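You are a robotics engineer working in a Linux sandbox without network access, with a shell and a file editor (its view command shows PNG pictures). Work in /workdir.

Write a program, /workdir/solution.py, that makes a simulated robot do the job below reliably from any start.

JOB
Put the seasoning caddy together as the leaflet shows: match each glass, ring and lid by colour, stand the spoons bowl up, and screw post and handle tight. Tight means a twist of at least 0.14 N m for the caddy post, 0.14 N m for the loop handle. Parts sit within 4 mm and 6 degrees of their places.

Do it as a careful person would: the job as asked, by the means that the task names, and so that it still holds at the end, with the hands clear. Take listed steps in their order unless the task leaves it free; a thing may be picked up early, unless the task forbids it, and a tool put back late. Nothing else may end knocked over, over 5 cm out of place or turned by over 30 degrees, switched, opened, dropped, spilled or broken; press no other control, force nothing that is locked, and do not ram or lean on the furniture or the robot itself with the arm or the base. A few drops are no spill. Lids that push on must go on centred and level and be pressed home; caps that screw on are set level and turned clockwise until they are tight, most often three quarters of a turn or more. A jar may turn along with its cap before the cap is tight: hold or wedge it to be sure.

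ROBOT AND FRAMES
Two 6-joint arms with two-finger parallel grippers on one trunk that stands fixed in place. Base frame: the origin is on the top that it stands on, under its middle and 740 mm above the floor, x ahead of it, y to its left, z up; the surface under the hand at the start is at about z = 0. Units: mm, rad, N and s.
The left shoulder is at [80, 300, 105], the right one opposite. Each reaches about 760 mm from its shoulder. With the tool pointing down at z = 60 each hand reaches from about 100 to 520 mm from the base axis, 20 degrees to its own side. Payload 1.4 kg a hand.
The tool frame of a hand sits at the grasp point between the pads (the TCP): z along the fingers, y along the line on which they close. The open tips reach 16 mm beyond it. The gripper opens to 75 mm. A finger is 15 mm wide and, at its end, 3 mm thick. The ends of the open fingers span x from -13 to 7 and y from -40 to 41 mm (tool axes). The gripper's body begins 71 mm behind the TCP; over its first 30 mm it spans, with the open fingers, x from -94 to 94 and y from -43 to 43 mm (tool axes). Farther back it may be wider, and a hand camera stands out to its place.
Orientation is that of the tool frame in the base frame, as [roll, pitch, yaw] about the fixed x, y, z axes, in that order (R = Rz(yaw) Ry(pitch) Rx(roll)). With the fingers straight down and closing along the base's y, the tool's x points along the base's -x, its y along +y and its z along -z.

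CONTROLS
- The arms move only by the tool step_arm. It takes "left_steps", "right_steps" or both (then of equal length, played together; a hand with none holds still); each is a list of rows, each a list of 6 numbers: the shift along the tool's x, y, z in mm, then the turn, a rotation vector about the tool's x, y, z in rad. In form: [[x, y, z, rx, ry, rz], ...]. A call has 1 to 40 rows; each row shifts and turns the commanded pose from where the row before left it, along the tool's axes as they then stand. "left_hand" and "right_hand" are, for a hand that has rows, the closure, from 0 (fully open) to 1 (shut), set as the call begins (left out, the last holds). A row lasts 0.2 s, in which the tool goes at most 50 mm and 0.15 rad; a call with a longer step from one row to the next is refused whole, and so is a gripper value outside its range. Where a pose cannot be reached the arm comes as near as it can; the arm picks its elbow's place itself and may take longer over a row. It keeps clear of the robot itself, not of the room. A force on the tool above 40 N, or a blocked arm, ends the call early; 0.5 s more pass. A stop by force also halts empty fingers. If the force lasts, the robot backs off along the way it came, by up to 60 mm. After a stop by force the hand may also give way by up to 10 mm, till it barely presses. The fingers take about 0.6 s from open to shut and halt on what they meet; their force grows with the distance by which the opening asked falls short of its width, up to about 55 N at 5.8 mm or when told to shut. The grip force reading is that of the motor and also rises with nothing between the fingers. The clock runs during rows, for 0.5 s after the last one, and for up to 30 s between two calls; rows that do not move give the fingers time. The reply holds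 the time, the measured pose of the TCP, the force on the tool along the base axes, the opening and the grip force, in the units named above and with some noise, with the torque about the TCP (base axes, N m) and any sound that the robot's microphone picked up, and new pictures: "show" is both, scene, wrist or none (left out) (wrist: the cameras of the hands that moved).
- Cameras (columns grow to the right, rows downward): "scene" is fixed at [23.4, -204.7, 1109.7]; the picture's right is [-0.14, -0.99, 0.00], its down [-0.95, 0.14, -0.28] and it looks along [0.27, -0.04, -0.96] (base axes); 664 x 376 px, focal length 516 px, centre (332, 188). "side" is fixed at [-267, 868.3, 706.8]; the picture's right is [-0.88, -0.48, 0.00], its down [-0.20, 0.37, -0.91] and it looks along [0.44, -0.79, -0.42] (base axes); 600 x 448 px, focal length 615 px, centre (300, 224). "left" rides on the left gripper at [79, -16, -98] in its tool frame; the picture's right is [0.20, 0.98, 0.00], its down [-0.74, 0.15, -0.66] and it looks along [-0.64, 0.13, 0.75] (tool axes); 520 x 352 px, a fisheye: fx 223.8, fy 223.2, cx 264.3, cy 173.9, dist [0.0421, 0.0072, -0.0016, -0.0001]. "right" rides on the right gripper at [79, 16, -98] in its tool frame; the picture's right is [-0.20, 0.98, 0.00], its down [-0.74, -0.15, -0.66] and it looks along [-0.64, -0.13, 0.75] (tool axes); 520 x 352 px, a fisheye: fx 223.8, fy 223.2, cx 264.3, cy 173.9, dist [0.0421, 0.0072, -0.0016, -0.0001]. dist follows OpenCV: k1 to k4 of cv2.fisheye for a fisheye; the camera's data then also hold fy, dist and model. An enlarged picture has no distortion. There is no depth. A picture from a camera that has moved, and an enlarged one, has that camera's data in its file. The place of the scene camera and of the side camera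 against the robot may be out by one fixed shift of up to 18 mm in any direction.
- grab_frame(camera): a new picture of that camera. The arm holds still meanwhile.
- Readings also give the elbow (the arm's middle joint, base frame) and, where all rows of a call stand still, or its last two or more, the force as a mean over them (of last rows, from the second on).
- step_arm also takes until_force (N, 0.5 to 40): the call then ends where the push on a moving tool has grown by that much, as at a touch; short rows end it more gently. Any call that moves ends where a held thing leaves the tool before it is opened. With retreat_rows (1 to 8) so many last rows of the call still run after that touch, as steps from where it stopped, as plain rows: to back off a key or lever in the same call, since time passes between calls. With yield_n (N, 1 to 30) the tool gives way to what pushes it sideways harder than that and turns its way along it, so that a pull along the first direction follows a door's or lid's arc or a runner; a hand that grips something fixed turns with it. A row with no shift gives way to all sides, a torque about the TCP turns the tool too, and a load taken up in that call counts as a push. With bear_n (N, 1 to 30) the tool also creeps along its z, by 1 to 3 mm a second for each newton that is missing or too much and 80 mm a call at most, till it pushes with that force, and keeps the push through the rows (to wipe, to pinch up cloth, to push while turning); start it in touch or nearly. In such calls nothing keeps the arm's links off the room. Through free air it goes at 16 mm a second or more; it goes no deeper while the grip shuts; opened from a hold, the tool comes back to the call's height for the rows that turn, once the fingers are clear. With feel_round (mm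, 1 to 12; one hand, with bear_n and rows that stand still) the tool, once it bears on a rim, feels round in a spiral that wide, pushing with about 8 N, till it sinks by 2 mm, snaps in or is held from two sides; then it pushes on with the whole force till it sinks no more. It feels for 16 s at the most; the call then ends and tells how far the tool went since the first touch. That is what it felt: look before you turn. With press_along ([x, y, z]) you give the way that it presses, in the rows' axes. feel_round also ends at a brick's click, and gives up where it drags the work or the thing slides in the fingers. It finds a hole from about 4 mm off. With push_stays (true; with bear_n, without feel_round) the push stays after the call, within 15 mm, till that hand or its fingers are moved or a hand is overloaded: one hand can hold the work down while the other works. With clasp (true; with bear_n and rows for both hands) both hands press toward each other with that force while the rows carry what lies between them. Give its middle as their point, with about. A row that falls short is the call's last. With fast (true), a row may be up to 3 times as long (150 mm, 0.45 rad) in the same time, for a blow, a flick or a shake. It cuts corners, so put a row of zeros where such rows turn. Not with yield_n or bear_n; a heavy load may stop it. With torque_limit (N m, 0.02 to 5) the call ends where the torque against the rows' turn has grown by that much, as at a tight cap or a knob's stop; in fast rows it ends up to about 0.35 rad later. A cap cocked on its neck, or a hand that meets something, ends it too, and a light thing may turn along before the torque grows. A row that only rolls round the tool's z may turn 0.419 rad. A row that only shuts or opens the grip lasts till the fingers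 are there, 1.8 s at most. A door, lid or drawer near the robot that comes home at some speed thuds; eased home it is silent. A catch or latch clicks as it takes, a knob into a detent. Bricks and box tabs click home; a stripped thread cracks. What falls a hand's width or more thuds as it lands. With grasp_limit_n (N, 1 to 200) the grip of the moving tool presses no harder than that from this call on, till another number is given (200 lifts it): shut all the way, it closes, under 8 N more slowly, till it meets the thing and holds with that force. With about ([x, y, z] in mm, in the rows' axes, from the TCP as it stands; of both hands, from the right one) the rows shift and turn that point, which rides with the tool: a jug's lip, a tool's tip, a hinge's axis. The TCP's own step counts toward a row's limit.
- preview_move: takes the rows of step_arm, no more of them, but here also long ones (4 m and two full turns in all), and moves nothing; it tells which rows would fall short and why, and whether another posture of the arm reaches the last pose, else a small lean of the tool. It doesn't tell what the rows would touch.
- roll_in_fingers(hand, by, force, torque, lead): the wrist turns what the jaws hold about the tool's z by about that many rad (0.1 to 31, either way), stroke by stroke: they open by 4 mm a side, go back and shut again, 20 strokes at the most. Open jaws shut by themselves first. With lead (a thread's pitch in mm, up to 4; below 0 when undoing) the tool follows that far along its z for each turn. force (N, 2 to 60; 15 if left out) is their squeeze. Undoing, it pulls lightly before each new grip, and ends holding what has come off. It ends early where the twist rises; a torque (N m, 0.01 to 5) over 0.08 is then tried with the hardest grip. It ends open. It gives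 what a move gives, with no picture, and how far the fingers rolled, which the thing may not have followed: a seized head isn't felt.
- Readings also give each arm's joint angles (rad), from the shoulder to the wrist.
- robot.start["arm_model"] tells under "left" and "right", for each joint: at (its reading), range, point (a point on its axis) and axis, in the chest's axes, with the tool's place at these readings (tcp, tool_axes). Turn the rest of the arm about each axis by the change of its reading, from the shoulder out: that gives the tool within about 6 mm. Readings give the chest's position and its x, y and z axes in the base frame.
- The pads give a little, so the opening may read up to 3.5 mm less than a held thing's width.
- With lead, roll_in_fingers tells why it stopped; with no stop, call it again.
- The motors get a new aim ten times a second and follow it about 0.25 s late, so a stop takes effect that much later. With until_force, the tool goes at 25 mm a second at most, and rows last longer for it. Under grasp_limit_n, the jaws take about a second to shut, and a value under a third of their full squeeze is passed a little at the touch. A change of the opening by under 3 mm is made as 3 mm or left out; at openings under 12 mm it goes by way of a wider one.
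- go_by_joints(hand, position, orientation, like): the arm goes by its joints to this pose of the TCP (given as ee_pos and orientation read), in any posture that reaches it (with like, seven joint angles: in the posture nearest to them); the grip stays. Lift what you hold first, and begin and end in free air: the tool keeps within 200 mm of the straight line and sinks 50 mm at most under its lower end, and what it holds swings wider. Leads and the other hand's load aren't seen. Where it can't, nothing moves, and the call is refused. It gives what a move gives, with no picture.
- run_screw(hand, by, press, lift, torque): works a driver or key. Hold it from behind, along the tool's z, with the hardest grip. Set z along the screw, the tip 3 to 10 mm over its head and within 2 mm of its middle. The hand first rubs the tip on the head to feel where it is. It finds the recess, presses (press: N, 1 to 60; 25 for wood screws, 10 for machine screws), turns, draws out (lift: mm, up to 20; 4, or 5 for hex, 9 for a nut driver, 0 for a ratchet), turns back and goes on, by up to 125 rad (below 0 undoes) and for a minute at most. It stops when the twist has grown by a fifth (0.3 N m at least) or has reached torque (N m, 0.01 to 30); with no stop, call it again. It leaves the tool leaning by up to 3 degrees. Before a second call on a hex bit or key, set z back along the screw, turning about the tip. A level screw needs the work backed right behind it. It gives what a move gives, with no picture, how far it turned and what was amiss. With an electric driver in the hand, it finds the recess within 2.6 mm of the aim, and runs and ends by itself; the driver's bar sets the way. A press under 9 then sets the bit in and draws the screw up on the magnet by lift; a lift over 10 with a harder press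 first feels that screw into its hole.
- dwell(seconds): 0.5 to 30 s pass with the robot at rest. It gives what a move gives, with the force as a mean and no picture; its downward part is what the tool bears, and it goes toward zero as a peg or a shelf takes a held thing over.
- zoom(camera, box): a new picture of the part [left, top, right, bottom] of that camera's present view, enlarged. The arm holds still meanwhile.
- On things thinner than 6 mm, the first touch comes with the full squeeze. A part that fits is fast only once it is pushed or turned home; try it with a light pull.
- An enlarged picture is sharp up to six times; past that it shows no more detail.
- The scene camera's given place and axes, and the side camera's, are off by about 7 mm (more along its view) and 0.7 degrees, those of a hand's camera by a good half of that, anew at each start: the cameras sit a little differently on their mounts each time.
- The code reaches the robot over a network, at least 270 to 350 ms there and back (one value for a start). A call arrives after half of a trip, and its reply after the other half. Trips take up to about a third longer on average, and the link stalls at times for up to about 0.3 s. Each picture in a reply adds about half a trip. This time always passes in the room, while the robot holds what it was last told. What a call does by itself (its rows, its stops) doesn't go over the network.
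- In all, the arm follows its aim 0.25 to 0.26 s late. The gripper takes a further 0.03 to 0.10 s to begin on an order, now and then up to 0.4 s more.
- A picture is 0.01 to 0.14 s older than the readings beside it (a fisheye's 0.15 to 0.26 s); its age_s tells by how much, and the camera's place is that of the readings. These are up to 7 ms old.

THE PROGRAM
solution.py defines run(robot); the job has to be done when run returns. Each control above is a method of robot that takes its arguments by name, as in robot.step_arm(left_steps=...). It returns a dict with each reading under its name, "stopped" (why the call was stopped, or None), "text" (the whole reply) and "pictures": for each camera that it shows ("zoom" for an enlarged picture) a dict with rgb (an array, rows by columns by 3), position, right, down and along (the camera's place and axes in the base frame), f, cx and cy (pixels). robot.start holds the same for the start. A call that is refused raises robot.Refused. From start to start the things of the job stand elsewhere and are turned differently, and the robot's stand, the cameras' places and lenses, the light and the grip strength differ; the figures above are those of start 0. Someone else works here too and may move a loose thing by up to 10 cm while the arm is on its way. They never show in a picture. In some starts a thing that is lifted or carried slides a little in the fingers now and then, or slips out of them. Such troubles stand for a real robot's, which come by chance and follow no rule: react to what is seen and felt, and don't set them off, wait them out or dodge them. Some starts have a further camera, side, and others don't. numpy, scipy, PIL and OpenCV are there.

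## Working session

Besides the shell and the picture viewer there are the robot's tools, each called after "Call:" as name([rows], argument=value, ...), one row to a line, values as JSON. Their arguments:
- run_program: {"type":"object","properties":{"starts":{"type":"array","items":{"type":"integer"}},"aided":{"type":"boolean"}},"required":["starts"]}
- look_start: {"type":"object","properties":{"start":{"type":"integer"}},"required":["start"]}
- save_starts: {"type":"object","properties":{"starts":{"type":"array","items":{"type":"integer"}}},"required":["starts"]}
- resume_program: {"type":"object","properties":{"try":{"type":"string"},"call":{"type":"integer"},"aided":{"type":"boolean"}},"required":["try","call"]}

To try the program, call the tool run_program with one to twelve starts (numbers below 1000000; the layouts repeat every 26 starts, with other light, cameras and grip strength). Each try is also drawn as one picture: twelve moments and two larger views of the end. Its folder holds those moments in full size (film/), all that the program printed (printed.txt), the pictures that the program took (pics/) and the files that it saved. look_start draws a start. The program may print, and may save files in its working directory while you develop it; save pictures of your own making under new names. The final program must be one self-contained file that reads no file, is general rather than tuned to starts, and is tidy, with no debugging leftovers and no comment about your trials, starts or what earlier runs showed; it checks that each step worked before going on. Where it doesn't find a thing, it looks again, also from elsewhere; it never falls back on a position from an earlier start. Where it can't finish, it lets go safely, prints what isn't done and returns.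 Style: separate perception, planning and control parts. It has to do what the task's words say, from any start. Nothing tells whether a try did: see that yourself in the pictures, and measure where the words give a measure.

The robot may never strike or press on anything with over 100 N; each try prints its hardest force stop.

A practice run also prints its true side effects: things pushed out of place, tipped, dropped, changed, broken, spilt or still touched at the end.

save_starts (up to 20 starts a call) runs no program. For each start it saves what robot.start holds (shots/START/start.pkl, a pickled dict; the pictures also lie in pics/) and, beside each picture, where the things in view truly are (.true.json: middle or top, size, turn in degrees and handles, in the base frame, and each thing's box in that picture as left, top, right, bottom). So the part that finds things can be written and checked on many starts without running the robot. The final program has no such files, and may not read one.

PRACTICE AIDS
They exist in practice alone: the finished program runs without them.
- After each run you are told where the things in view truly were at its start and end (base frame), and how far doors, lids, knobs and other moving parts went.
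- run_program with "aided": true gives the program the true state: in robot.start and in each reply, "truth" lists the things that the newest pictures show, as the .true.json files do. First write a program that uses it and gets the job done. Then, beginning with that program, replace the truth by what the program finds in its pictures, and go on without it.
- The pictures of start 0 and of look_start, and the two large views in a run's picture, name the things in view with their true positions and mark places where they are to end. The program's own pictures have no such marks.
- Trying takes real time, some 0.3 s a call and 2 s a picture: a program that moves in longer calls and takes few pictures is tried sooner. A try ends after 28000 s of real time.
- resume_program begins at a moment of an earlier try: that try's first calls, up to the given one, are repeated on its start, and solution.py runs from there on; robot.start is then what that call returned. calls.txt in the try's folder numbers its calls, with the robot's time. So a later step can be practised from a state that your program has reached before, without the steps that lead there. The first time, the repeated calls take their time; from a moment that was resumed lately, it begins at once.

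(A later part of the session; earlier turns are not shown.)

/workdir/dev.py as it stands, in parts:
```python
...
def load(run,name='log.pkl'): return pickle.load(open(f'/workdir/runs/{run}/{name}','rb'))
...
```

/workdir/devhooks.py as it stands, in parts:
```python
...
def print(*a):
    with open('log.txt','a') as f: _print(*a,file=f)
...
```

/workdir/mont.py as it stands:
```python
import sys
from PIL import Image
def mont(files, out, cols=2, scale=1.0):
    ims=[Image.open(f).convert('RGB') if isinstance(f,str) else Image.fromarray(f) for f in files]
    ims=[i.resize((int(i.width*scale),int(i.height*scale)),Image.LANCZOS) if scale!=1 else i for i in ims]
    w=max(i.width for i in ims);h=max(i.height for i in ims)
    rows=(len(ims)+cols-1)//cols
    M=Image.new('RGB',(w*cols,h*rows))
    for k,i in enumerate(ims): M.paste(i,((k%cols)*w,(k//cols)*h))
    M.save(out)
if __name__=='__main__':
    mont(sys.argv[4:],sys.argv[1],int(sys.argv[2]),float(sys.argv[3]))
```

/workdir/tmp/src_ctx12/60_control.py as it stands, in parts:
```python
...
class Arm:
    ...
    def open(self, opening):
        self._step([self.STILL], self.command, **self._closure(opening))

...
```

Call:
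run_program(starts=[17,18,19,20,21,22,23,24])

```text
start 17: the program ran to its end; ended at 1729 s after 759 calls; force stops 0; side effects: none; picture: runs/034_start17/film.png
truly, at the start (base frame, mm): caddy foot middle [312.0, 21.0, 40.0], turned -115.0 degrees; chilli flakes glass middle [460.0, -148.0, 38.0], turned -85.0 degrees; red lid middle [476.0, -268.0, 15.0], turned -65.0 degrees; seasoning spoon middle [253.0, -438.0, 63.0], turned -70.0 degrees; sugar glass middle [346.0, -187.0, 38.0], turned -93.0 degrees; white lid middle [364.0, -279.0, 15.0], turned -118.0 degrees; seasoning spoon middle [309.0, -417.0, 63.0], turned -70.0 degrees; fish sauce glass middle [251.0, 220.0, 38.0], turned -90.0 degrees; yellow lid middle [153.0, 283.0, 15.0], turned -80.0 degrees; seasoning spoon middle [366.0, -397.0, 63.0], turned -70.0 degrees; vinegar glass middle [197.0, -156.0, 38.0], turned -67.0 degrees; green lid middle [265.0, -261.0, 15.0], turned -105.0 degrees; seasoning spoon middle [422.0, -376.0, 63.0], turned -70.0 degrees; ring frame middle [395.0, 251.0, 26.0], turned -91.0 degrees; caddy post middle [413.0, 404.0, 44.0], turned -67.0 degrees; loop handle middle [501.0, 441.0, 51.0], turned -67.0 degrees
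truly, at the end (base frame, mm): caddy foot middle [312.0, 20.0, 40.0], turned -112.0 degrees; chilli flakes glass middle [344.0, 55.0, 54.0], turned -60.0 degrees; red lid middle [343.0, 55.0, 100.0], turned -16.0 degrees; seasoning spoon middle [248.0, 17.0, 78.0], turned 102.0 degrees; sugar glass middle [345.0, -14.0, 54.0], turned -14.0 degrees; white lid middle [345.0, -13.0, 100.0], turned -73.0 degrees; seasoning spoon middle [376.0, 23.0, 78.0], turned 74.0 degrees; fish sauce glass middle [280.0, -15.0, 54.0], turned -101.0 degrees; yellow lid middle [280.0, -14.0, 100.0], turned -12.0 degrees; seasoning spoon middle [309.0, 83.0, 78.0], turned 18.0 degrees; vinegar glass middle [279.0, 51.0, 54.0], turned -12.0 degrees; green lid middle [279.0, 52.0, 100.0], turned -25.0 degrees; seasoning spoon middle [315.0, -42.0, 78.0], turned -60.0 degrees; ring frame middle [312.0, 19.0, 42.0], turned -88.0 degrees; caddy post middle [312.0, 20.0, 100.0], turned -142.0 degrees; loop handle middle [312.0, 20.0, 159.0], turned -137.0 degrees
Trouble: the yellow lid stops 7 mm short of its place.
Trouble: the yellow lid stops 7 mm short of its place.
Trouble: the spoon 4 is not seen where it should be.
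Trouble: the spoon 1 has slipped out of the fingers.
The caddy is assembled.

start 18: the program ran to its end; ended at 1298 s after 585 calls; force stops 0; side effects: none; picture: runs/034_start18/film.png
truly, at the start (base frame, mm): caddy foot middle [344.0, 15.0, 40.0], turned -115.0 degrees; chilli flakes glass middle [473.0, -174.0, 38.0], turned -78.0 degrees; red lid middle [362.0, -185.0, 15.0], turned -89.0 degrees; seasoning spoon middle [349.0, -400.0, 63.0], turned -85.0 degrees; sugar glass middle [235.0, -199.0, 38.0], turned -95.0 degrees; white lid middle [415.0, -277.0, 15.0], turned -71.0 degrees; seasoning spoon middle [409.0, -395.0, 63.0], turned -85.0 degrees; fish sauce glass middle [206.0, 186.0, 38.0], turned -111.0 degrees; yellow lid middle [316.0, 214.0, 15.0], turned -72.0 degrees; seasoning spoon middle [469.0, -389.0, 63.0], turned -85.0 degrees; vinegar glass middle [144.0, -162.0, 38.0], turned -103.0 degrees; green lid middle [214.0, -323.0, 15.0], turned -67.0 degrees; seasoning spoon middle [529.0, -384.0, 63.0], turned -85.0 degrees; ring frame middle [462.0, 242.0, 26.0], turned -86.0 degrees; caddy post middle [217.0, 438.0, 44.0], turned -115.0 degrees; loop handle middle [303.0, 397.0, 51.0], turned -115.0 degrees
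truly, at the end (base frame, mm): caddy foot middle [344.0, 14.0, 40.0], turned -112.0 degrees; chilli flakes glass middle [374.0, 51.0, 54.0], turned -49.0 degrees; red lid middle [374.0, 52.0, 100.0], turned -64.0 degrees; seasoning spoon middle [351.0, -49.0, 78.0], turned 3.0 degrees; sugar glass middle [382.0, -14.0, 54.0], turned 15.0 degrees; white lid middle [382.0, -14.0, 100.0], turned -36.0 degrees; seasoning spoon middle [279.0, 6.0, 78.0], turned 39.0 degrees; fish sauce glass middle [316.0, -23.0, 54.0], turned -132.0 degrees; yellow lid middle [316.0, -23.0, 100.0], turned -107.0 degrees; seasoning spoon middle [408.0, 22.0, 78.0], turned 80.0 degrees; vinegar glass middle [309.0, 44.0, 54.0], turned 2.0 degrees; green lid middle [309.0, 44.0, 100.0], turned 42.0 degrees; seasoning spoon middle [336.0, 78.0, 78.0], turned 19.0 degrees; ring frame middle [344.0, 14.0, 42.0], turned -83.0 degrees; caddy post middle [344.0, 14.0, 100.0], turned 110.0 degrees; loop handle middle [344.0, 14.0, 159.0], turned -138.0 degrees
The caddy is assembled.

start 19: the program ran to its end; ended at 1484 s after 668 calls; force stops 0; side effects: none; picture: runs/034_start19/film.png
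truly, at the start (base frame, mm): caddy foot middle [322.0, 28.0, 40.0], turned -74.0 degrees; chilli flakes glass middle [489.0, -78.0, 38.0], turned -101.0 degrees; red lid middle [540.0, -240.0, 15.0], turned -92.0 degrees; seasoning spoon middle [218.0, -367.0, 63.0], turned -77.0 degrees; sugar glass middle [343.0, -157.0, 38.0], turned -79.0 degrees; white lid middle [440.0, -233.0, 15.0], turned -82.0 degrees; seasoning spoon middle [276.0, -353.0, 63.0], turned -77.0 degrees; fish sauce glass middle [264.0, 187.0, 38.0], turned -93.0 degrees; yellow lid middle [152.0, 231.0, 15.0], turned -66.0 degrees; seasoning spoon middle [335.0, -340.0, 63.0], turned -77.0 degrees; vinegar glass middle [188.0, -159.0, 38.0], turned -82.0 degrees; green lid middle [267.0, -158.0, 15.0], turned -89.0 degrees; seasoning spoon middle [393.0, -327.0, 63.0], turned -77.0 degrees; ring frame middle [395.0, 283.0, 26.0], turned -95.0 degrees; caddy post middle [403.0, 452.0, 44.0], turned -100.0 degrees; loop handle middle [496.0, 436.0, 51.0], turned -100.0 degrees
truly, at the end (base frame, mm): caddy foot middle [322.0, 27.0, 40.0], turned -72.0 degrees; chilli flakes glass middle [357.0, 59.0, 54.0], turned -81.0 degrees; red lid middle [357.0, 60.0, 100.0], turned -47.0 degrees; seasoning spoon middle [319.0, -37.0, 78.0], turned 55.0 degrees; sugar glass middle [352.0, -8.0, 54.0], turned -5.0 degrees; white lid middle [352.0, -7.0, 100.0], turned -47.0 degrees; seasoning spoon middle [259.0, 30.0, 78.0], turned 89.0 degrees; fish sauce glass middle [286.0, -5.0, 54.0], turned -114.0 degrees; yellow lid middle [286.0, -5.0, 100.0], turned -112.0 degrees; seasoning spoon middle [387.0, 24.0, 78.0], turned 66.0 degrees; vinegar glass middle [293.0, 62.0, 54.0], turned -32.0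 degrees; green lid middle [292.0, 63.0, 100.0], turned -64.0 degrees; seasoning spoon middle [325.0, 91.0, 78.0], turned 39.0 degrees; ring frame middle [322.0, 27.0, 42.0], turned -93.0 degrees; caddy post middle [322.0, 27.0, 100.0], turned 176.0 degrees; loop handle middle [322.0, 27.0, 159.0], turned -138.0 degrees
Trouble: the green glass is not seen where it should be.
Trouble: the green glass is not seen where it should be.
Trouble: the green glass is not seen where it should be.
Trouble: the green glass is not seen where it should be.
The caddy is assembled.

start 20: the program ran to its end; ended at 1807 s after 777 calls; force stops 0; side effects: none; picture: runs/034_start20/film.png
truly, at the start (base frame, mm): caddy foot middle [307.0, 18.0, 40.0], turned -104.0 degrees; chilli flakes glass middle [424.0, -189.0, 38.0], turned -116.0 degrees; red lid middle [521.0, -241.0, 15.0], turned -96.0 degrees; seasoning spoon middle [350.0, -427.0, 63.0], turned -88.0 degrees; sugar glass middle [316.0, -164.0, 38.0], turned -88.0 degrees; white lid middle [406.0, -333.0, 15.0], turned -112.0 degrees; seasoning spoon middle [410.0, -425.0, 63.0], turned -88.0 degrees; fish sauce glass middle [125.0, 85.0, 38.0], turned -80.0 degrees; yellow lid middle [241.0, 262.0, 15.0], turned -52.0 degrees; seasoning spoon middle [470.0, -423.0, 63.0], turned -88.0 degrees; vinegar glass middle [152.0, -130.0, 38.0], turned -92.0 degrees; green lid middle [308.0, -291.0, 15.0], turned -91.0 degrees; seasoning spoon middle [530.0, -422.0, 63.0], turned -88.0 degrees; ring frame middle [394.0, 253.0, 26.0], turned -79.0 degrees; caddy post middle [211.0, 414.0, 44.0], turned -84.0 degrees; loop handle middle [305.0, 424.0, 51.0], turned -84.0 degrees
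truly, at the end (base frame, mm): caddy foot middle [307.0, 15.0, 40.0], turned -101.0 degrees; chilli flakes glass middle [332.0, 53.0, 54.0], turned -90.0 degrees; red lid middle [332.0, 53.0, 100.0], turned -51.0 degrees; seasoning spoon middle [245.0, 4.0, 78.0], turned 83.0 degrees; sugar glass middle [346.0, -10.0, 54.0], turned -148.0 degrees; white lid middle [346.0, -9.0, 100.0], turned -61.0 degrees; seasoning spoon middle [320.0, -48.0, 78.0], turned -4.0 degrees; fish sauce glass middle [283.0, -24.0, 54.0], turned -121.0 degrees; yellow lid middle [283.0, -24.0, 100.0], turned -126.0 degrees; seasoning spoon middle [294.0, 78.0, 78.0], turned 51.0 degrees; vinegar glass middle [269.0, 41.0, 54.0], turned -42.0 degrees; green lid middle [268.0, 42.0, 100.0], turned -37.0 degrees; seasoning spoon middle [369.0, 28.0, 78.0], turned 68.0 degrees; ring frame middle [307.0, 15.0, 42.0], turned -78.0 degrees; caddy post middle [307.0, 15.0, 100.0], turned -147.0 degrees; loop handle middle [307.0, 15.0, 159.0], turned -143.0 degrees
Trouble: the yellow lid has slipped out of the fingers.
Trouble: the spoon 1 has slipped out of the fingers.
Trouble: the fingers shut to 0 mm on the spoon 1.
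The caddy is assembled.

start 21: the program ran to its end; ended at 1423 s after 628 calls; force stops 0; side effects: none; picture: runs/034_start21/film.png
truly, at the start (base frame, mm): caddy foot middle [355.0, 13.0, 40.0], turned -72.0 degrees; chilli flakes glass middle [435.0, -187.0, 38.0], turned -88.0 degrees; red lid middle [453.0, -283.0, 15.0], turned -107.0 degrees; seasoning spoon middle [252.0, -473.0, 63.0], turned -62.0 degrees; sugar glass middle [298.0, -151.0, 38.0], turned -91.0 degrees; white lid middle [341.0, -298.0, 15.0], turned -79.0 degrees; seasoning spoon middle [305.0, -444.0, 63.0], turned -62.0 degrees; fish sauce glass middle [193.0, 101.0, 38.0], turned -76.0 degrees; yellow lid middle [269.0, 186.0, 15.0], turned -84.0 degrees; seasoning spoon middle [359.0, -416.0, 63.0], turned -62.0 degrees; vinegar glass middle [195.0, -208.0, 38.0], turned -92.0 degrees; green lid middle [243.0, -287.0, 15.0], turned -93.0 degrees; seasoning spoon middle [412.0, -388.0, 63.0], turned -62.0 degrees; ring frame middle [394.0, 265.0, 26.0], turned -91.0 degrees; caddy post middle [286.0, 424.0, 44.0], turned -59.0 degrees; loop handle middle [367.0, 472.0, 51.0], turned -59.0 degrees
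truly, at the end (base frame, mm): caddy foot middle [355.0, 13.0, 40.0], turned -70.0 degrees; chilli flakes glass middle [388.0, 47.0, 54.0], turned -63.0 degrees; red lid middle [388.0, 48.0, 100.0], turned -68.0 degrees; seasoning spoon middle [357.0, -52.0, 78.0], turned 3.0 degrees; sugar glass middle [388.0, -18.0, 54.0], turned -25.0 degrees; white lid middle [388.0, -17.0, 100.0], turned -39.0 degrees; seasoning spoon middle [292.0, 12.0, 78.0], turned 91.0 degrees; fish sauce glass middle [322.0, -20.0, 54.0], turned -102.0 degrees; yellow lid middle [322.0, -20.0, 100.0], turned -109.0 degrees; seasoning spoon middle [420.0, 14.0, 78.0], turned 66.0 degrees; vinegar glass middle [323.0, 46.0, 54.0], turned -37.0 degrees; green lid middle [323.0, 47.0, 100.0], turned -90.0 degrees; seasoning spoon middle [355.0, 76.0, 78.0], turned 23.0 degrees; ring frame middle [356.0, 13.0, 42.0], turned -89.0 degrees; caddy post middle [355.0, 13.0, 100.0], turned -148.0 degrees; loop handle middle [355.0, 13.0, 159.0], turned -132.0 degrees
The caddy is assembled.

start 22: the program ran to its end; ended at 1588 s after 689 calls; force stops 0; side effects: none; picture: runs/034_start22/film.png
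truly, at the start (base frame, mm): caddy foot middle [352.0, 4.0, 40.0], turned -121.0 degrees; chilli flakes glass middle [452.0, -189.0, 38.0], turned -74.0 degrees; red lid middle [439.0, -270.0, 15.0], turned -85.0 degrees; seasoning spoon middle [308.0, -378.0, 63.0], turned -95.0 degrees; sugar glass middle [315.0, -208.0, 38.0], turned -63.0 degrees; white lid middle [331.0, -293.0, 15.0], turned -96.0 degrees; seasoning spoon middle [368.0, -383.0, 63.0], turned -95.0 degrees; fish sauce glass middle [181.0, 69.0, 38.0], turned -83.0 degrees; yellow lid middle [143.0, 234.0, 15.0], turned -100.0 degrees; seasoning spoon middle [428.0, -388.0, 63.0], turned -95.0 degrees; vinegar glass middle [143.0, -137.0, 38.0], turned -110.0 degrees; green lid middle [184.0, -311.0, 15.0], turned -110.0 degrees; seasoning spoon middle [488.0, -393.0, 63.0], turned -95.0 degrees; ring frame middle [391.0, 266.0, 26.0], turned -94.0 degrees; caddy post middle [187.0, 427.0, 44.0], turned -95.0 degrees; loop handle middle [281.0, 419.0, 51.0], turned -95.0 degrees
truly, at the end (base frame, mm): caddy foot middle [351.0, 4.0, 40.0], turned -120.0 degrees; chilli flakes glass middle [387.0, 37.0, 54.0], turned -93.0 degrees; red lid middle [387.0, 38.0, 100.0], turned -40.0 degrees; seasoning spoon middle [349.0, -59.0, 78.0], turned 37.0 degrees; sugar glass middle [382.0, -29.0, 54.0], turned 19.0 degrees; white lid middle [382.0, -29.0, 100.0], turned -57.0 degrees; seasoning spoon middle [287.0, 6.0, 78.0], turned 36.0 degrees; fish sauce glass middle [317.0, -27.0, 54.0], turned -115.0 degrees; yellow lid middle [317.0, -27.0, 100.0], turned -162.0 degrees; seasoning spoon middle [415.0, 2.0, 78.0], turned 46.0 degrees; vinegar glass middle [321.0, 37.0, 54.0], turned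 -56.0 degrees; green lid middle [320.0, 38.0, 100.0], turned 30.0 degrees; seasoning spoon middle [354.0, 68.0, 78.0], turned 10.0 degrees; ring frame middle [351.0, 4.0, 42.0], turned -92.0 degrees; caddy post middle [351.0, 4.0, 100.0], turned -161.0 degrees; loop handle middle [351.0, 4.0, 159.0], turned -137.0 degrees
Trouble: the red glass is not seen where it should be.
Trouble: the left arm was stopped: stopped in row 6 (left hand): the held thing left the tool; the commanded pose is now the measured one.
Trouble: the green glass has slipped out of the fingers.
The caddy is assembled.

start 23: the program ran to its end; ended at 1366 s after 621 calls; force stops 0; side effects: none; picture: runs/034_start23/film.png
truly, at the start (base frame, mm): caddy foot middle [371.0, 22.0, 40.0], turned -116.0 degrees; chilli flakes glass middle [360.0, -149.0, 38.0], turned -78.0 degrees; red lid middle [495.0, -232.0, 15.0], turned -68.0 degrees; seasoning spoon middle [364.0, -341.0, 63.0], turned -91.0 degrees; sugar glass middle [274.0, -152.0, 38.0], turned -82.0 degrees; white lid middle [335.0, -238.0, 15.0], turned -71.0 degrees; seasoning spoon middle [424.0, -342.0, 63.0], turned -91.0 degrees; fish sauce glass middle [168.0, 208.0, 38.0], turned -119.0 degrees; yellow lid middle [234.0, 337.0, 15.0], turned -71.0 degrees; seasoning spoon middle [484.0, -343.0, 63.0], turned -91.0 degrees; vinegar glass middle [122.0, -91.0, 38.0], turned -56.0 degrees; green lid middle [140.0, -183.0, 15.0], turned -75.0 degrees; seasoning spoon middle [544.0, -344.0, 63.0], turned -91.0 degrees; ring frame middle [384.0, 309.0, 26.0], turned -78.0 degrees; caddy post middle [385.0, 502.0, 44.0], turned -113.0 degrees; loop handle middle [473.0, 466.0, 51.0], turned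 -113.0 degrees
truly, at the end (base frame, mm): caddy foot middle [370.0, 21.0, 40.0], turned -114.0 degrees; chilli flakes glass middle [395.0, 62.0, 54.0], turned -49.0 degrees; red lid middle [395.0, 62.0, 100.0], turned -28.0 degrees; seasoning spoon middle [309.0, 6.0, 78.0], turned 35.0 degrees; sugar glass middle [411.0, -5.0, 54.0], turned -57.0 degrees; white lid middle [411.0, -4.0, 100.0], turned -41.0 degrees; seasoning spoon middle [386.0, -42.0, 78.0], turned -5.0 degrees; fish sauce glass middle [345.0, -20.0, 54.0], turned -129.0 degrees; yellow lid middle [345.0, -21.0, 100.0], turned -109.0 degrees; seasoning spoon middle [355.0, 82.0, 78.0], turned 28.0 degrees; vinegar glass middle [331.0, 45.0, 54.0], turned 24.0 degrees; green lid middle [332.0, 46.0, 100.0], turned -30.0 degrees; seasoning spoon middle [433.0, 36.0, 78.0], turned 52.0 degrees; ring frame middle [370.0, 21.0, 42.0], turned -77.0 degrees; caddy post middle [370.0, 21.0, 100.0], turned 154.0 degrees; loop handle middle [370.0, 21.0, 159.0], turned -136.0 degrees
Trouble: the yellow lid is not seen where it should be.
The caddy is assembled.

start 24: the program ran to its end; ended at 1518 s after 684 calls; force stops 0; side effects: none; picture: runs/034_start24/film.png
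truly, at the start (base frame, mm): caddy foot middle [370.0, 12.0, 40.0], turned -62.0 degrees; chilli flakes glass middle [388.0, -204.0, 38.0], turned -78.0 degrees; red lid middle [425.0, -293.0, 15.0], turned -91.0 degrees; seasoning spoon middle [296.0, -450.0, 63.0], turned -65.0 degrees; sugar glass middle [240.0, -192.0, 38.0], turned -80.0 degrees; white lid middle [350.0, -290.0, 15.0], turned -90.0 degrees; seasoning spoon middle [350.0, -425.0, 63.0], turned -65.0 degrees; fish sauce glass middle [191.0, 202.0, 38.0], turned -121.0 degrees; yellow lid middle [181.0, 327.0, 15.0], turned -55.0 degrees; seasoning spoon middle [405.0, -400.0, 63.0], turned -65.0 degrees; vinegar glass middle [152.0, -172.0, 38.0], turned -80.0 degrees; green lid middle [173.0, -283.0, 15.0], turned -90.0 degrees; seasoning spoon middle [459.0, -374.0, 63.0], turned -65.0 degrees; ring frame middle [364.0, 233.0, 26.0], turned -91.0 degrees; caddy post middle [300.0, 460.0, 44.0], turned -117.0 degrees; loop handle middle [385.0, 417.0, 51.0], turned -117.0 degrees
truly, at the end (base frame, mm): caddy foot middle [370.0, 12.0, 40.0], turned -61.0 degrees; chilli flakes glass middle [401.0, 44.0, 54.0], turned -49.0 degrees; red lid middle [400.0, 45.0, 100.0], turned -51.0 degrees; seasoning spoon middle [370.0, -51.0, 78.0], turned 13.0 degrees; sugar glass middle [403.0, -21.0, 54.0], turned 30.0 degrees; white lid middle [403.0, -21.0, 100.0], turned -56.0 degrees; seasoning spoon middle [306.0, 12.0, 78.0], turned 99.0 degrees; fish sauce glass middle [337.0, -20.0, 54.0], turned -151.0 degrees; yellow lid middle [337.0, -20.0, 100.0], turned 165.0 degrees; seasoning spoon middle [433.0, 13.0, 78.0], turned 66.0 degrees; vinegar glass middle [337.0, 46.0, 54.0], turned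 -20.0 degrees; green lid middle [338.0, 46.0, 100.0], turned -20.0 degrees; seasoning spoon middle [368.0, 76.0, 78.0], turned 48.0 degrees; ring frame middle [370.0, 12.0, 42.0], turned -89.0 degrees; caddy post middle [370.0, 12.0, 100.0], turned 157.0 degrees; loop handle middle [370.0, 12.0, 159.0], turned -132.0 degrees
Trouble: the spoon 4 does not go into its place.
The caddy is assembled.
```

```bash
cd /workdir; ls runs/034_start19/pics | grep png | head -5; for s in 17 19 20 24; do echo $s $(ls runs/034_start$s/pics | grep "scene.png" | tr '\n' ' '); done; f=""; for r in 033_start13 033_start14 033_start15 033_start16 034_start17 034_start18 034_start19 034_start20 034_start21 034_start22 034_start23 034_start24; do f="$f runs/$r/pics/$(ls runs/$r/pics | grep png | sort -n | tail -1)"; done; python3 mont.py tmp/m.png 4 0.62 $f
```

```text
000_left.png
000_right.png
000_scene.png
000_side.png
003_zoom.png
17 000_scene.png 007_scene.png 015_scene.png 645_scene.png 658_scene.png 733_scene.png
19 000_scene.png 007_scene.png 208_scene.png 218_scene.png 228_scene.png 238_scene.png
20 000_scene.png 007_scene.png 306_scene.png 717_scene.png 740_scene.png
24 000_scene.png 007_scene.png
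```

View /workdir/tmp/m.png

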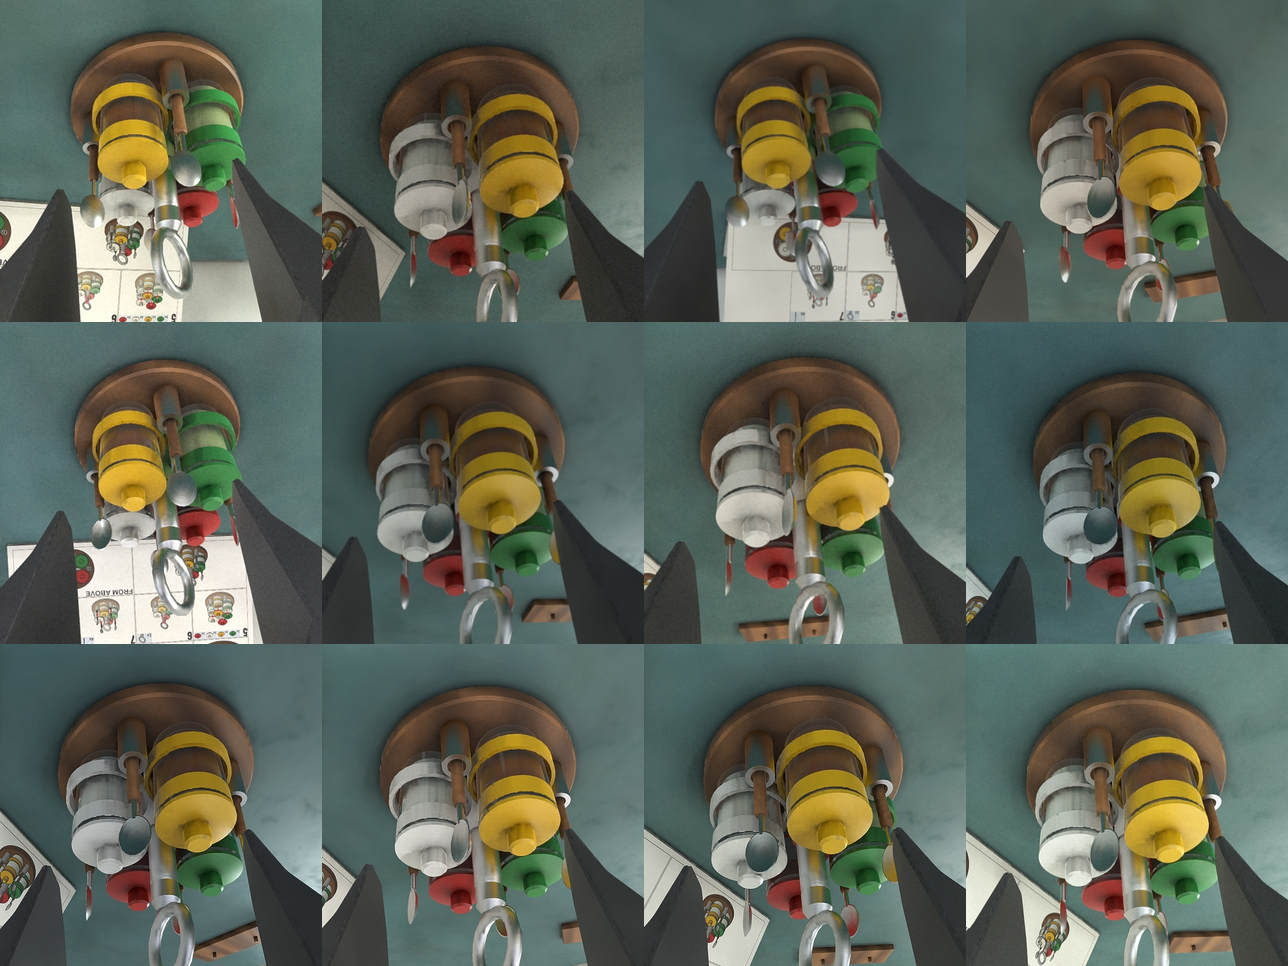

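```bash
cd /workdir && ls runs/034_start19/pics | grep png | awk -F_ '$1>=198 && $1<=256' | tr '\n' ' '; python3 mont.py tmp/m.png 4 0.62 $(ls runs/034_start19/pics/*zoom.png | awk -F/ '{split($NF,a,"_"); n=a[1]+0; if ((n>=200&&n<=206)||(n>=214&&n<=217)||(n>=224&&n<=227)||(n>=234&&n<=237)||(n>=244&&n<=250)) print}') runs/034_start19/pics/208_scene.png runs/034_start19/pics/238_scene.png
```

```text
198_zoom.png 201_zoom.png 208_scene.png 209_zoom.png 210_zoom.png 211_zoom.png 213_zoom.png 218_scene.png 219_zoom.png 220_zoom.png 221_zoom.png 223_zoom.png 228_scene.png 229_zoom.png 230_zoom.png 231_zoom.png 233_zoom.png 238_scene.png 239_zoom.png 240_zoom.png 241_zoom.png 244_zoom.png 246_zoom.png 251_zoom.png 253_zoom.png 256_zoom.png 
```

View /workdir/tmp/m.png

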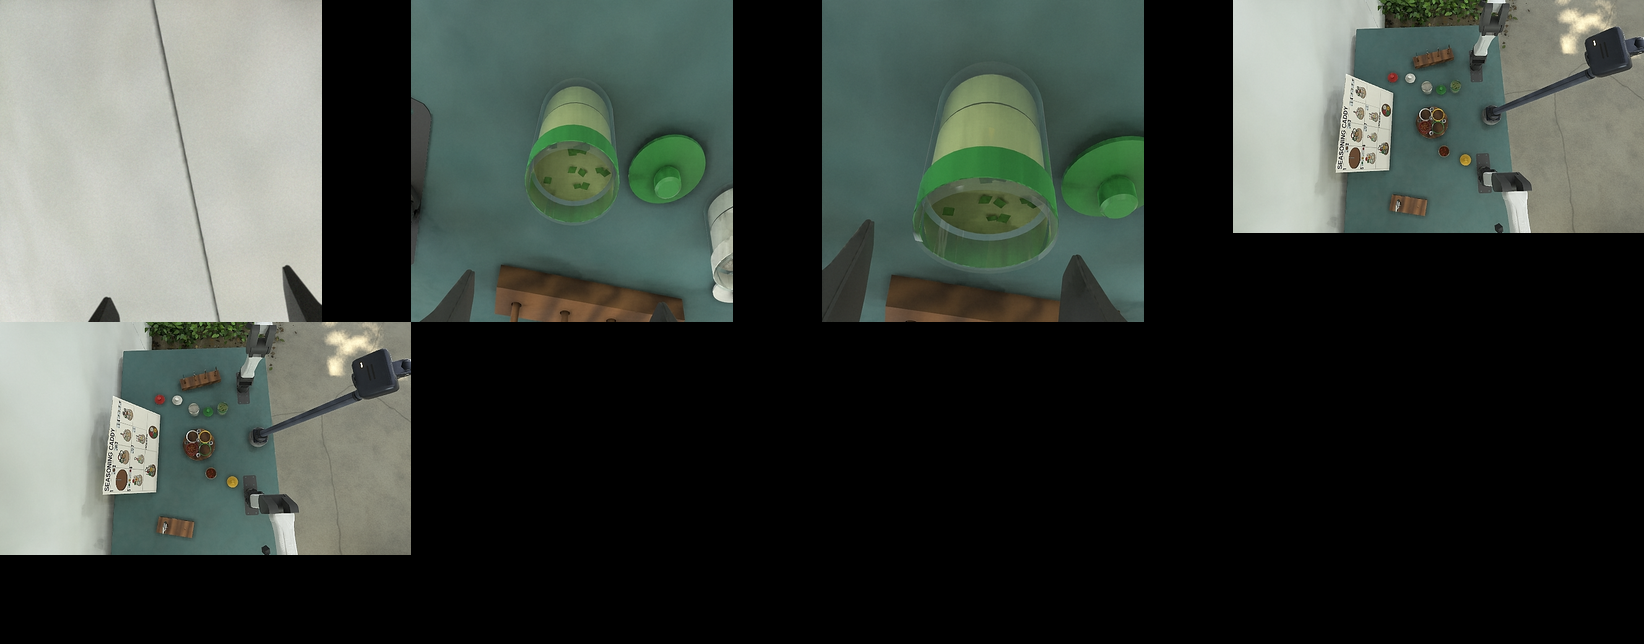

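```bash
cd /workdir && for n in 198 201 213 223 233 244 246; do python3 -c "
import json,sys,numpy as np
d=json.load(open('runs/034_start19/pics/${n}_zoom.json'));print($n,np.round(d['position']),np.round(d['along'],2),np.round(d['right'],2))"; done; sed -n '196,215p' runs/034_start19/calls.txt | tr '\n' ';'; python3 mont.py tmp/m.png 4 0.5 runs/034_start19/pics/{198,201,213,223,233}_zoom.png; ls runs/034_start19/film
```

```text
198 [268. -14. 198.] [ 0.67  0.56 -0.49] [-0.58  0.81  0.13]
201 [ 465. -622.  124.] [ 0.65 -0.71  0.27] [0.67 0.71 0.23]
213 [ 483. -608.  124.] [ 0.52 -0.81  0.26] [0.79 0.58 0.22]
223 [ 437. -656.  124.] [ 0.76 -0.59  0.27] [0.55 0.81 0.21]
233 [ 513. -595.  122.] [ 0.37 -0.89  0.25] [0.88 0.43 0.22]
244 [133. -41. 249.] [ 0.36 -0.82 -0.44] [ 0.9   0.42 -0.06]
246 [137. -62. 167.] [ 0.36 -0.82 -0.45] [ 0.9   0.43 -0.06]
196 442.4 s zoom;197 449.3 s step_arm;198 449.6 s zoom;199 451.5 s step_arm;200 452.5 s step_arm;201 454.1 s step_arm;202 459.7 s step_arm;203 460.0 s grab_frame;204 460.5 s zoom;205 461.1 s zoom;206 461.7 s zoom;207 473.9 s step_arm;208 475.1 s step_arm;209 475.5 s zoom;210 479.7 s step_arm;211 480.1 s zoom;212 482.8 s step_arm;213 484.4 s step_arm;214 486.4 s step_arm;215 486.8 s zoom;00_0s.png
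01_43s.png
02_105s.png
03_150s.png
04_245s.png
05_356s.png
06_510s.png
07_702s.png
08_874s.png
09_1025s.png
10_1276s.png
11_1484s.png
```

View /workdir/tmp/m.png

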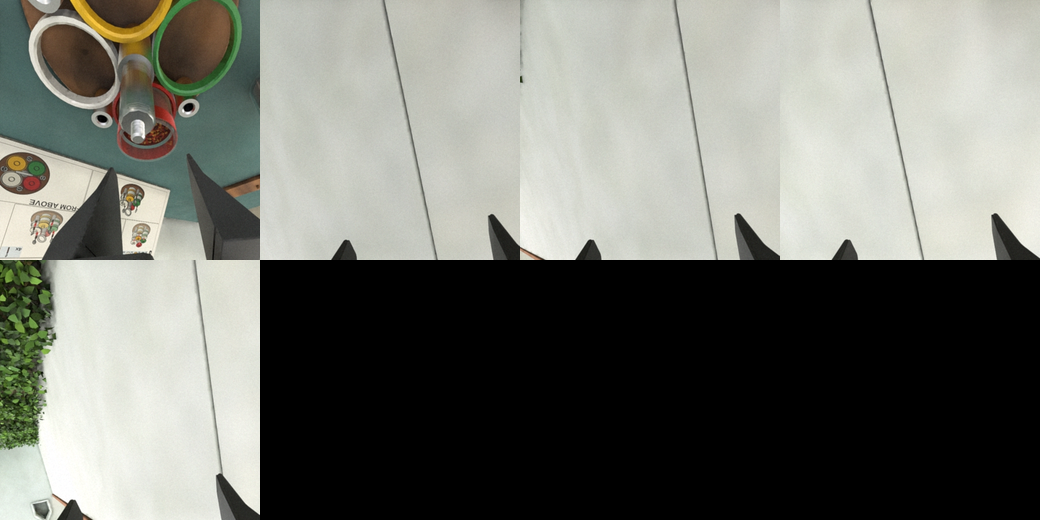

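Call:
save_starts(starts=[13,14,15,16,17,18,19,20,21,22,23,24])

```text
shots/13: start.pkl, pics/000_scene.true.json, pics/000_right.true.json, pics/000_left.true.json, pics/000_side.true.json
shots/14: start.pkl, pics/000_scene.true.json, pics/000_right.true.json, pics/000_left.true.json, pics/000_side.true.json
shots/15: start.pkl, pics/000_scene.true.json, pics/000_right.true.json, pics/000_left.true.json, pics/000_side.true.json
shots/16: start.pkl, pics/000_scene.true.json, pics/000_right.true.json, pics/000_left.true.json, pics/000_side.true.json
shots/17: start.pkl, pics/000_scene.true.json, pics/000_right.true.json, pics/000_left.true.json, pics/000_side.true.json
shots/18: start.pkl, pics/000_scene.true.json, pics/000_right.true.json, pics/000_left.true.json, pics/000_side.true.json
shots/19: start.pkl, pics/000_scene.true.json, pics/000_right.true.json, pics/000_left.true.json, pics/000_side.true.json
shots/20: start.pkl, pics/000_scene.true.json, pics/000_right.true.json, pics/000_left.true.json, pics/000_side.true.json
shots/21: start.pkl, pics/000_scene.true.json, pics/000_right.true.json, pics/000_left.true.json, pics/000_side.true.json
shots/22: start.pkl, pics/000_scene.true.json, pics/000_right.true.json, pics/000_left.true.json, pics/000_side.true.json
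shots/23: start.pkl, pics/000_scene.true.json, pics/000_right.true.json, pics/000_left.true.json, pics/000_side.true.json
shots/24: start.pkl, pics/000_scene.true.json, pics/000_right.true.json, pics/000_left.true.json, pics/000_side.true.json
```

```bash
cd /workdir && sed -n '/^class View/,/^def colour_candidates/p' src/30_vision.py | head -330
```

```text
class View:
    """A picture, prepared for finding edges between materials. table is the table's colour tone,
    up the vertical in camera axes, and settled holds whatever has been brought up to date with it."""

    def __init__(self, rgb, lens, table, up):
        self.rgb, self.lens, self.table, self.up, self.settled = rgb, lens, table, up, set()
        self.smooth = cv2.GaussianBlur(rgb.astype(np.float32), (0, 0), 0.8)
        self.stack = np.vstack(material_maps(self.smooth, table))

    def reduced(self, factor):
        if factor == 1:
            return self
        rgb = cv2.resize(self.rgb, None, fx=1 / factor, fy=1 / factor, interpolation=cv2.INTER_AREA)
        lens = Lens(self.lens.focal / factor, self.lens.centre / factor, rgb.shape[1::-1],
                    self.lens.distortion)
        return View(rgb, lens, self.table, self.up)

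    @property
    def maps(self):
        return self.stack.reshape(len(MATERIALS), *self.rgb.shape[:2])

    def _cover(self, mask, points):
        """Clears a mask within the outline of points in camera axes."""
        if len(points) > 2 and points[:, 2].min() > 20:
            cv2.fillConvexPoly(mask, cv2.convexHull(self.lens.project(points).astype(np.int32)), 0)

    def without(self, scene, clutter=0.0):
        """A copy for seeking, blind to the clutter and to these (shape, pose in camera axes) pairs.
        It takes for possible metal all that is not table and, on those things, all unexpected grey."""
        free, coloured = np.ones((2, *self.rgb.shape[:2]), np.float32) - clutter
        for shape, pose in scene:
            self._cover(free, apply(pose, shape.extent + 3 * unit(shape.extent - shape.centre)))
            for solid in shape.solids:
                self._cover(coloured, apply(pose, solid.grey_points()))
        maps = self.maps * free
        grey = (self.maps[WHITE] + self.maps[HAND]) * cv2.erode(coloured, np.ones((9, 9)))
        maps[MIRROR] = maps[STEEL] = np.maximum(free - maps[TABLE], grey * (1 - free))
        view = copy.copy(self)
        view.stack = np.vstack(maps)
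        return view

    def likeness(self, materials, pixels):
        """How much the pixels (one row for each material given) look like that material."""
        pixels = np.clip(pixels, 1, self.lens.size - 1)
        pixels[..., 1] += materials[:, None] * self.lens.size[1]
        return sample(self.stack, pixels)

    def evidence(self, edges, pixels, reach):
        """Colour contrast across the edges at the pixels (a row for each edge), and the
        agreement, from 0 to 1, of the colours on its two sides with the model."""
        normal = edges.normals[:, None].astype(np.float32)
        pixels = pixels.astype(np.float32)
        contrast = norm(sample(self.smooth, pixels + reach * normal)
                        - sample(self.smooth, pixels - reach * normal))
        before, after = pixels - 2.5 * normal, pixels + 2.5 * normal
        inner = self.likeness(edges.inner, before) * (1 - self.likeness(edges.inner, after))
        outer = self.likeness(edges.outer, after) * (1 - self.likeness(edges.outer, before))
        vague = ((edges.inner >= STEEL) | (edges.inner == edges.outer))[:, None]
        trust = np.where(vague | (edges.outer != TABLE)[:, None], 0.7, 0.25)
        agreement = np.maximum(np.maximum(inner, trust * outer), np.where(vague, 0.3, 0.03))
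        return contrast, agreement * self.lens.shows(pixels)


def paste_tile(mosaic, lens, picture):
    """Draws an enlarged picture into a mosaic of the same camera, at the mosaic's brightness."""
    own = Lens.of(picture)
    scale = lens.focal / own.focal
    matrix = np.c_[np.diag(scale), lens.centre - 0.5 - scale * (own.centre - 0.5)]
    size = tuple(int(side) for side in lens.size)
    tile = cv2.warpAffine(picture["rgb"], matrix, size, borderMode=cv2.BORDER_REPLICATE)
    inside = cv2.warpAffine(np.ones(own.size[::-1], np.float32), matrix, size) > 0.99
    gain = np.median(mosaic[inside]) / max(np.median(tile[inside]), 1)
    mosaic[inside] = np.clip(tile[inside] * gain, 0, 255)


@dataclass
class Edges:
    """Points on a part's visible edges, with the materials on their two sides."""
    points: np.ndarray
    pixels: np.ndarray
    normals: np.ndarray
    inner: np.ndarray
    outer: np.ndarray

    def shares(self):
        """Weights that give edges of a rare direction, like the end of a stick, their due."""
        weights = 1 / (np.exp(8 * (self.normals @ self.normals.T - 1)).mean(axis=1) + 0.03)
        return weights / weights.sum()


def cast_rays(scene, rays):
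    """Nearest hit of camera rays on (shape, pose in camera axes) pairs."""
    depth, material = np.full(len(rays), np.inf), np.full(len(rays), TABLE)
    for shape, pose in scene:
        own_depth, own_material = shape.cast(-pose[:3, 3] @ pose[:3, :3], rays @ pose[:3, :3])
        material = np.where(own_depth < depth, own_material, material)
        depth = np.minimum(depth, own_depth)
    return depth, material


def visible_edges(view, shape, pose, scene, spacing=4.0):
    """The edges that a part at this pose (camera axes) shows among the other things. Seen from
    above, the underside of bare metal mirrors the table and shows none."""
    lens = view.lens
    pixel_size = norm(apply(pose, shape.centre)) / lens.focal[0]
    points, tangents = shape.outline(inverse(pose)[:3, 3], spacing * pixel_size)
    rays = apply(pose, points)
    inside = lens.shows(lens.project(rays)) & (rays[:, 2] > 0)
    points, rays, tangents = points[inside], rays[inside], tangents[inside] @ pose[:3, :3].T
    aside = unit(np.cross(tangents, rays)) * norm(rays)[:, None] / lens.focal[0]
    level = 1 - 0.7 / norm(rays)
    (depth_a, material_a), (depth_b, material_b) = (
        cast_rays([(shape, pose)], rays + sign * aside) for sign in (1, -1))
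    flip = depth_a < depth_b
    aside[flip] *= -1
    inner, outer = np.where(flip, material_a, material_b), np.where(flip, material_b, material_a)
    far = np.maximum(depth_a, depth_b)
    keep = np.flatnonzero((far > level) & (inner != outer))
    behind, background = cast_rays(scene, rays[keep] + 2 * aside[keep])
    outer[keep] = np.where(behind < far[keep], background, outer[keep])
    covered = np.minimum(behind, cast_rays(scene, rays[keep] - 2 * aside[keep])[0])
    mirroring = (np.isin(inner, (STEEL, MIRROR)) & (outer == TABLE)
                 & (unit(aside) @ view.up < -0.4) & (unit(rays) @ view.up < -0.35))
    keep = keep[(covered > level[keep] - 3 / norm(rays[keep])) & ~mirroring[keep]]
    pixels = lens.project(rays[keep])
    normals = unit(lens.project(rays[keep] + 0.01 * tangents[keep]) - pixels) @ [[0, -1], [1, 0]]
    normals *= np.sign(((lens.project(rays[keep] + aside[keep]) - pixels) * normals).sum(1))[:, None]
    return Edges(points[keep], pixels, normals, inner[keep], outer[keep])


def edge_motion(lens, edges, pose):
    """How far each edge moves along its normal for a small step of the part."""
    moved = lens.project(apply(pose @ twist(np.eye(6) * 1e-4), edges.points))
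    return ((moved - edges.pixels) * edges.normals).sum(axis=-1).T / 1e-4


@dataclass
class Fit:
    """What one picture says of a part's pose in camera axes.

    information and pull describe the measurement alone, as a Gaussian over steps from the fitted
    pose. support tells for each of the model's edges how clearly it was found, if at all."""
    pose: np.ndarray
    information: np.ndarray = None
    pull: np.ndarray = None
    edges: Edges = None
    support: np.ndarray = None

    @property
    def quality(self):
        """The share of the model's edges that were found."""
        return 0.0 if self.support is None else np.mean(self.support > 0)


def rough_fit(view, shape, pose, covariance, scene):
    """Tries many poses drawn from the expected spread and closes in on the best one."""
    random = np.random.default_rng(0)
    root = np.linalg.cholesky(covariance)
    best = np.zeros((1, 6))
    for count, spread in ((5000, 1.5), (2000, 0.35), (1000, 0.12)):
        centre = pose @ twist(root @ best[0])
        edges = visible_edges(view, shape, centre, scene, spacing=3.0)
        if len(edges.points) < 8:
            return centre
        few = random.permutation(len(edges.points))[:110]
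        edges = Edges(*(column[few] for column in vars(edges).values()))
        draws = best[random.integers(len(best), size=count)] + spread * random.normal(size=(count, 6))
        draws[:len(best)] = best
        pixels = view.lens.project(apply(pose @ twist(draws @ root.T), edges.points))
        contrast, agreement = view.evidence(edges, pixels.swapaxes(0, 1), 1.5)
        score = (agreement * contrast / (contrast + 25)).mean(axis=0)
        best = draws[np.argsort(0.01 * score.max() * (draws**2).sum(axis=1) - score)[:12]]
    return pose @ twist(root @ best[0])


def match_edges(view, edges, tolerance):
    """Offset along its normal to the picture edge that suits each model edge, and its weight."""
    offsets = np.arange(-2.5 * tolerance - 1, 2.5 * tolerance + 1.01, 0.5)
    pixels = edges.pixels[:, None] + edges.normals[:, None] * offsets[:, None]
    contrast, agreement = view.evidence(edges, pixels, 0.5)
    before, here, after = contrast[:, :-2], contrast[:, 1:-1], contrast[:, 2:]
    peak = (here >= before) & (here > after)
    exact = offsets[1:-1] + 0.25 * peak * (before - after) / np.minimum(
        before - 2 * here + after, -1e-6)
    weight = peak * agreement[:, 1:-1] * here / (here + 12) * np.exp(-0.5 * (exact / tolerance)**2)
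    rows, best = np.arange(len(weight)), weight.argmax(axis=1)
    return exact[rows, best], weight[rows, best]


def fine_fit(view, shape, expected, covariance, scene, pose, tolerance):
    """Draws a model from a pose onto the picture's edges, which lie within a tolerance (pixels).

    A seventh unknown swells the outline evenly, so that blur does not pass for nearness."""
    prior = np.zeros((7, 7))
    prior[:6, :6], prior[6, 6] = np.linalg.inv(covariance), 1 / 0.35**2
    for tolerance in np.geomspace(tolerance, 1.3, 3 + int(tolerance / 2.5)):
        edges = visible_edges(view, shape, pose, scene)
        if len(edges.points) < 12:
            return Fit(expected)
        offsets, weights = match_edges(view, edges, tolerance)
        motion = np.c_[edge_motion(view.lens, edges, pose), np.ones(len(offsets))]
        noise = (0.25 * tolerance)**2 * max(1.0, weights.sum() / 25)
        strayed, step = np.r_[step_between(expected, pose), 0], np.zeros(7)
        for _ in range(6):
            misfit = offsets - motion @ step
            weighted = motion.T * weights / (1 + (misfit / (0.4 * tolerance))**2) / noise
            step = np.linalg.solve(weighted @ motion + prior, weighted @ offsets - prior @ strayed)
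        pose = pose @ twist(step[:6])
    needed = np.where((edges.inner >= STEEL) | (edges.inner == edges.outer), 0.06, 0.1)
    joint = weighted @ motion
    information = joint[:6, :6] - np.outer(joint[6, :6], joint[6, :6]) / (joint[6, 6] + prior[6, 6])
    return Fit(pose, information, weighted[:6] @ (offsets - motion @ step), edges,
               weights * (weights > needed) * (np.abs(misfit) < 1.0))


def fit_shape(view, shape, expected, covariance, scene):
    """Fits a part's model to the picture, near its expected pose (camera axes)."""
    edges = visible_edges(view, shape, expected, scene)
    if len(edges.points) < 12:
        return Fit(expected)
    motion = edge_motion(view.lens, edges, expected)
    spread = math.sqrt(np.einsum("ij,jk,ik->i", motion, covariance, motion).max())
    pose, tolerance = expected, max(2.0, 1.5 * spread)
    if spread > 3:
        size = shape.radius * view.lens.focal[0] / norm(apply(expected, shape.centre))
        factor = int(np.clip(min(size / 45, spread / 4), 1, 4))
        pose = rough_fit(view.reduced(factor), shape, expected, covariance, scene)
        tolerance = 2.0 + 1.5 * factor
    return fine_fit(view, shape, expected, covariance, scene, pose, tolerance)


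def fit_stick(view, shape, expected, covariance, scene, hinge):
    """Fits a wooden stick that may have slid, and swivelled about the y axis of a hinge. Its sides
    look much the same however it is foreshortened, so it takes a clear view of its free end."""
    angles, slides = np.mgrid[-12:13:3, -5:3:2.5].reshape(2, -1)
    poses = hinge @ turn("y", angles * DEG) @ inverse(hinge) @ expected @ shift(z=slides)
    depth, background = cast_rays(scene, poses[:, :3, 3])
    best, best_merit = Fit(expected), 0.0
    if depth.min() < 1 or WOOD in background or not view.lens.shows(view.lens.project(poses[:, :3, 3])).all():
        return best
    for pose, unlikeliness in zip(poses, 0.005 * (np.abs(angles) + np.abs(slides))):
        fit = fine_fit(view, shape, pose, covariance, scene, pose, 2.5)
        if fit.quality > 0.5:
            end, merit = fit.support[fit.edges.points[:, 2] < 1.6], fit.edges.shares() @ (fit.support > 0)
            if len(end) >= 3 and end.mean() > 0.2 and merit - unlikeliness > best_merit:
                best, best_merit = fit, merit - unlikeliness
    return best


def colour_agreement(view, shape, pose, scene):
    """How well the colours in the picture suit a part at this pose (camera axes), 0 to 1."""
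    rays = apply(pose, shape.points)
    pixels = view.lens.project(rays)
    depth, materials = cast_rays([(shape, pose)], rays)
    seen = view.lens.shows(pixels) & (depth < cast_rays(scene, rays)[0]) & (materials != HOLE)
    return view.likeness(materials[seen], pixels[seen, None]).mean() if seen.any() else 0.0


def background_agreement(view, shape, pose, scene, otherwise):
    """The share of a part's outline beside which the expected background shows, 0 to 1, if enough
    of that is plain and unlike the part."""
    edges = visible_edges(view, shape, pose, scene)
    plain = (edges.outer < WHITE) & ~np.isin(edges.outer, shape.materials)
    beside = edges.pixels + 8 * view.lens.focal[0] / norm(pose[:3, 3]) * edges.normals
    return view.likeness(edges.outer[plain], beside[plain, None]).mean() if plain.sum() > 12 else otherwise


def ground_heights(supports, places):
    """Height of the topmost support, a (shape, pose) pair, or else of the table at each place."""
    sky = 1e5
    depth = cast_rays([(shape, shift(z=-sky) @ pose) for shape, pose in supports],
                      places * [1, 1, 0] - [0, 0, sky])[0]
    return np.where(np.isfinite(depth), (1 - depth) * sky, 0.0)


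def grid(x_range, y_range, stride):
    return np.mgrid[slice(*x_range, stride), slice(*y_range, stride), 0:1].reshape(3, -1).T


def colour_scores(view, camera, shape, rests, places):
    """How much better a part's colours suit it than its surroundings, for each rest pose (rows)
    moved to each place (columns)."""
    known = np.flatnonzero(shape.materials != HOLE)
    known = known[np.unique(np.round(shape.points[known] / 6), axis=0, return_index=True)[1]]
    known = known[np.resize(np.random.default_rng(0).permutation(len(known)), 48)]
    to_camera, scores = inverse(camera), []
    offsets = np.array_split((places @ to_camera[:3, :3].T).astype(np.float32), len(places) // 20000 + 1)

    def likeness(points):
        points = apply(to_camera, points).astype(np.float32)[:, None]
        return np.concatenate([view.likeness(shape.materials[known], view.lens.project(points + part))
                               .mean(axis=0) for part in offsets])

    for rest in rests:
        core, centre = apply(rest, shape.points[known]), apply(rest, shape.centre)
        outward = unit((core - centre) * [1, 1, 0])
        extent = ((apply(rest, shape.points) - centre) @ outward.T).max(axis=0)
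        halo = core + outward * (extent + 14 - ((core - centre) * outward).sum(axis=1))[:, None]
        scores.append(likeness(core) - 0.8 * likeness(halo))
    return np.array(scores)


def colour_candidates(view, camera, shape, rests, area, supports):
```

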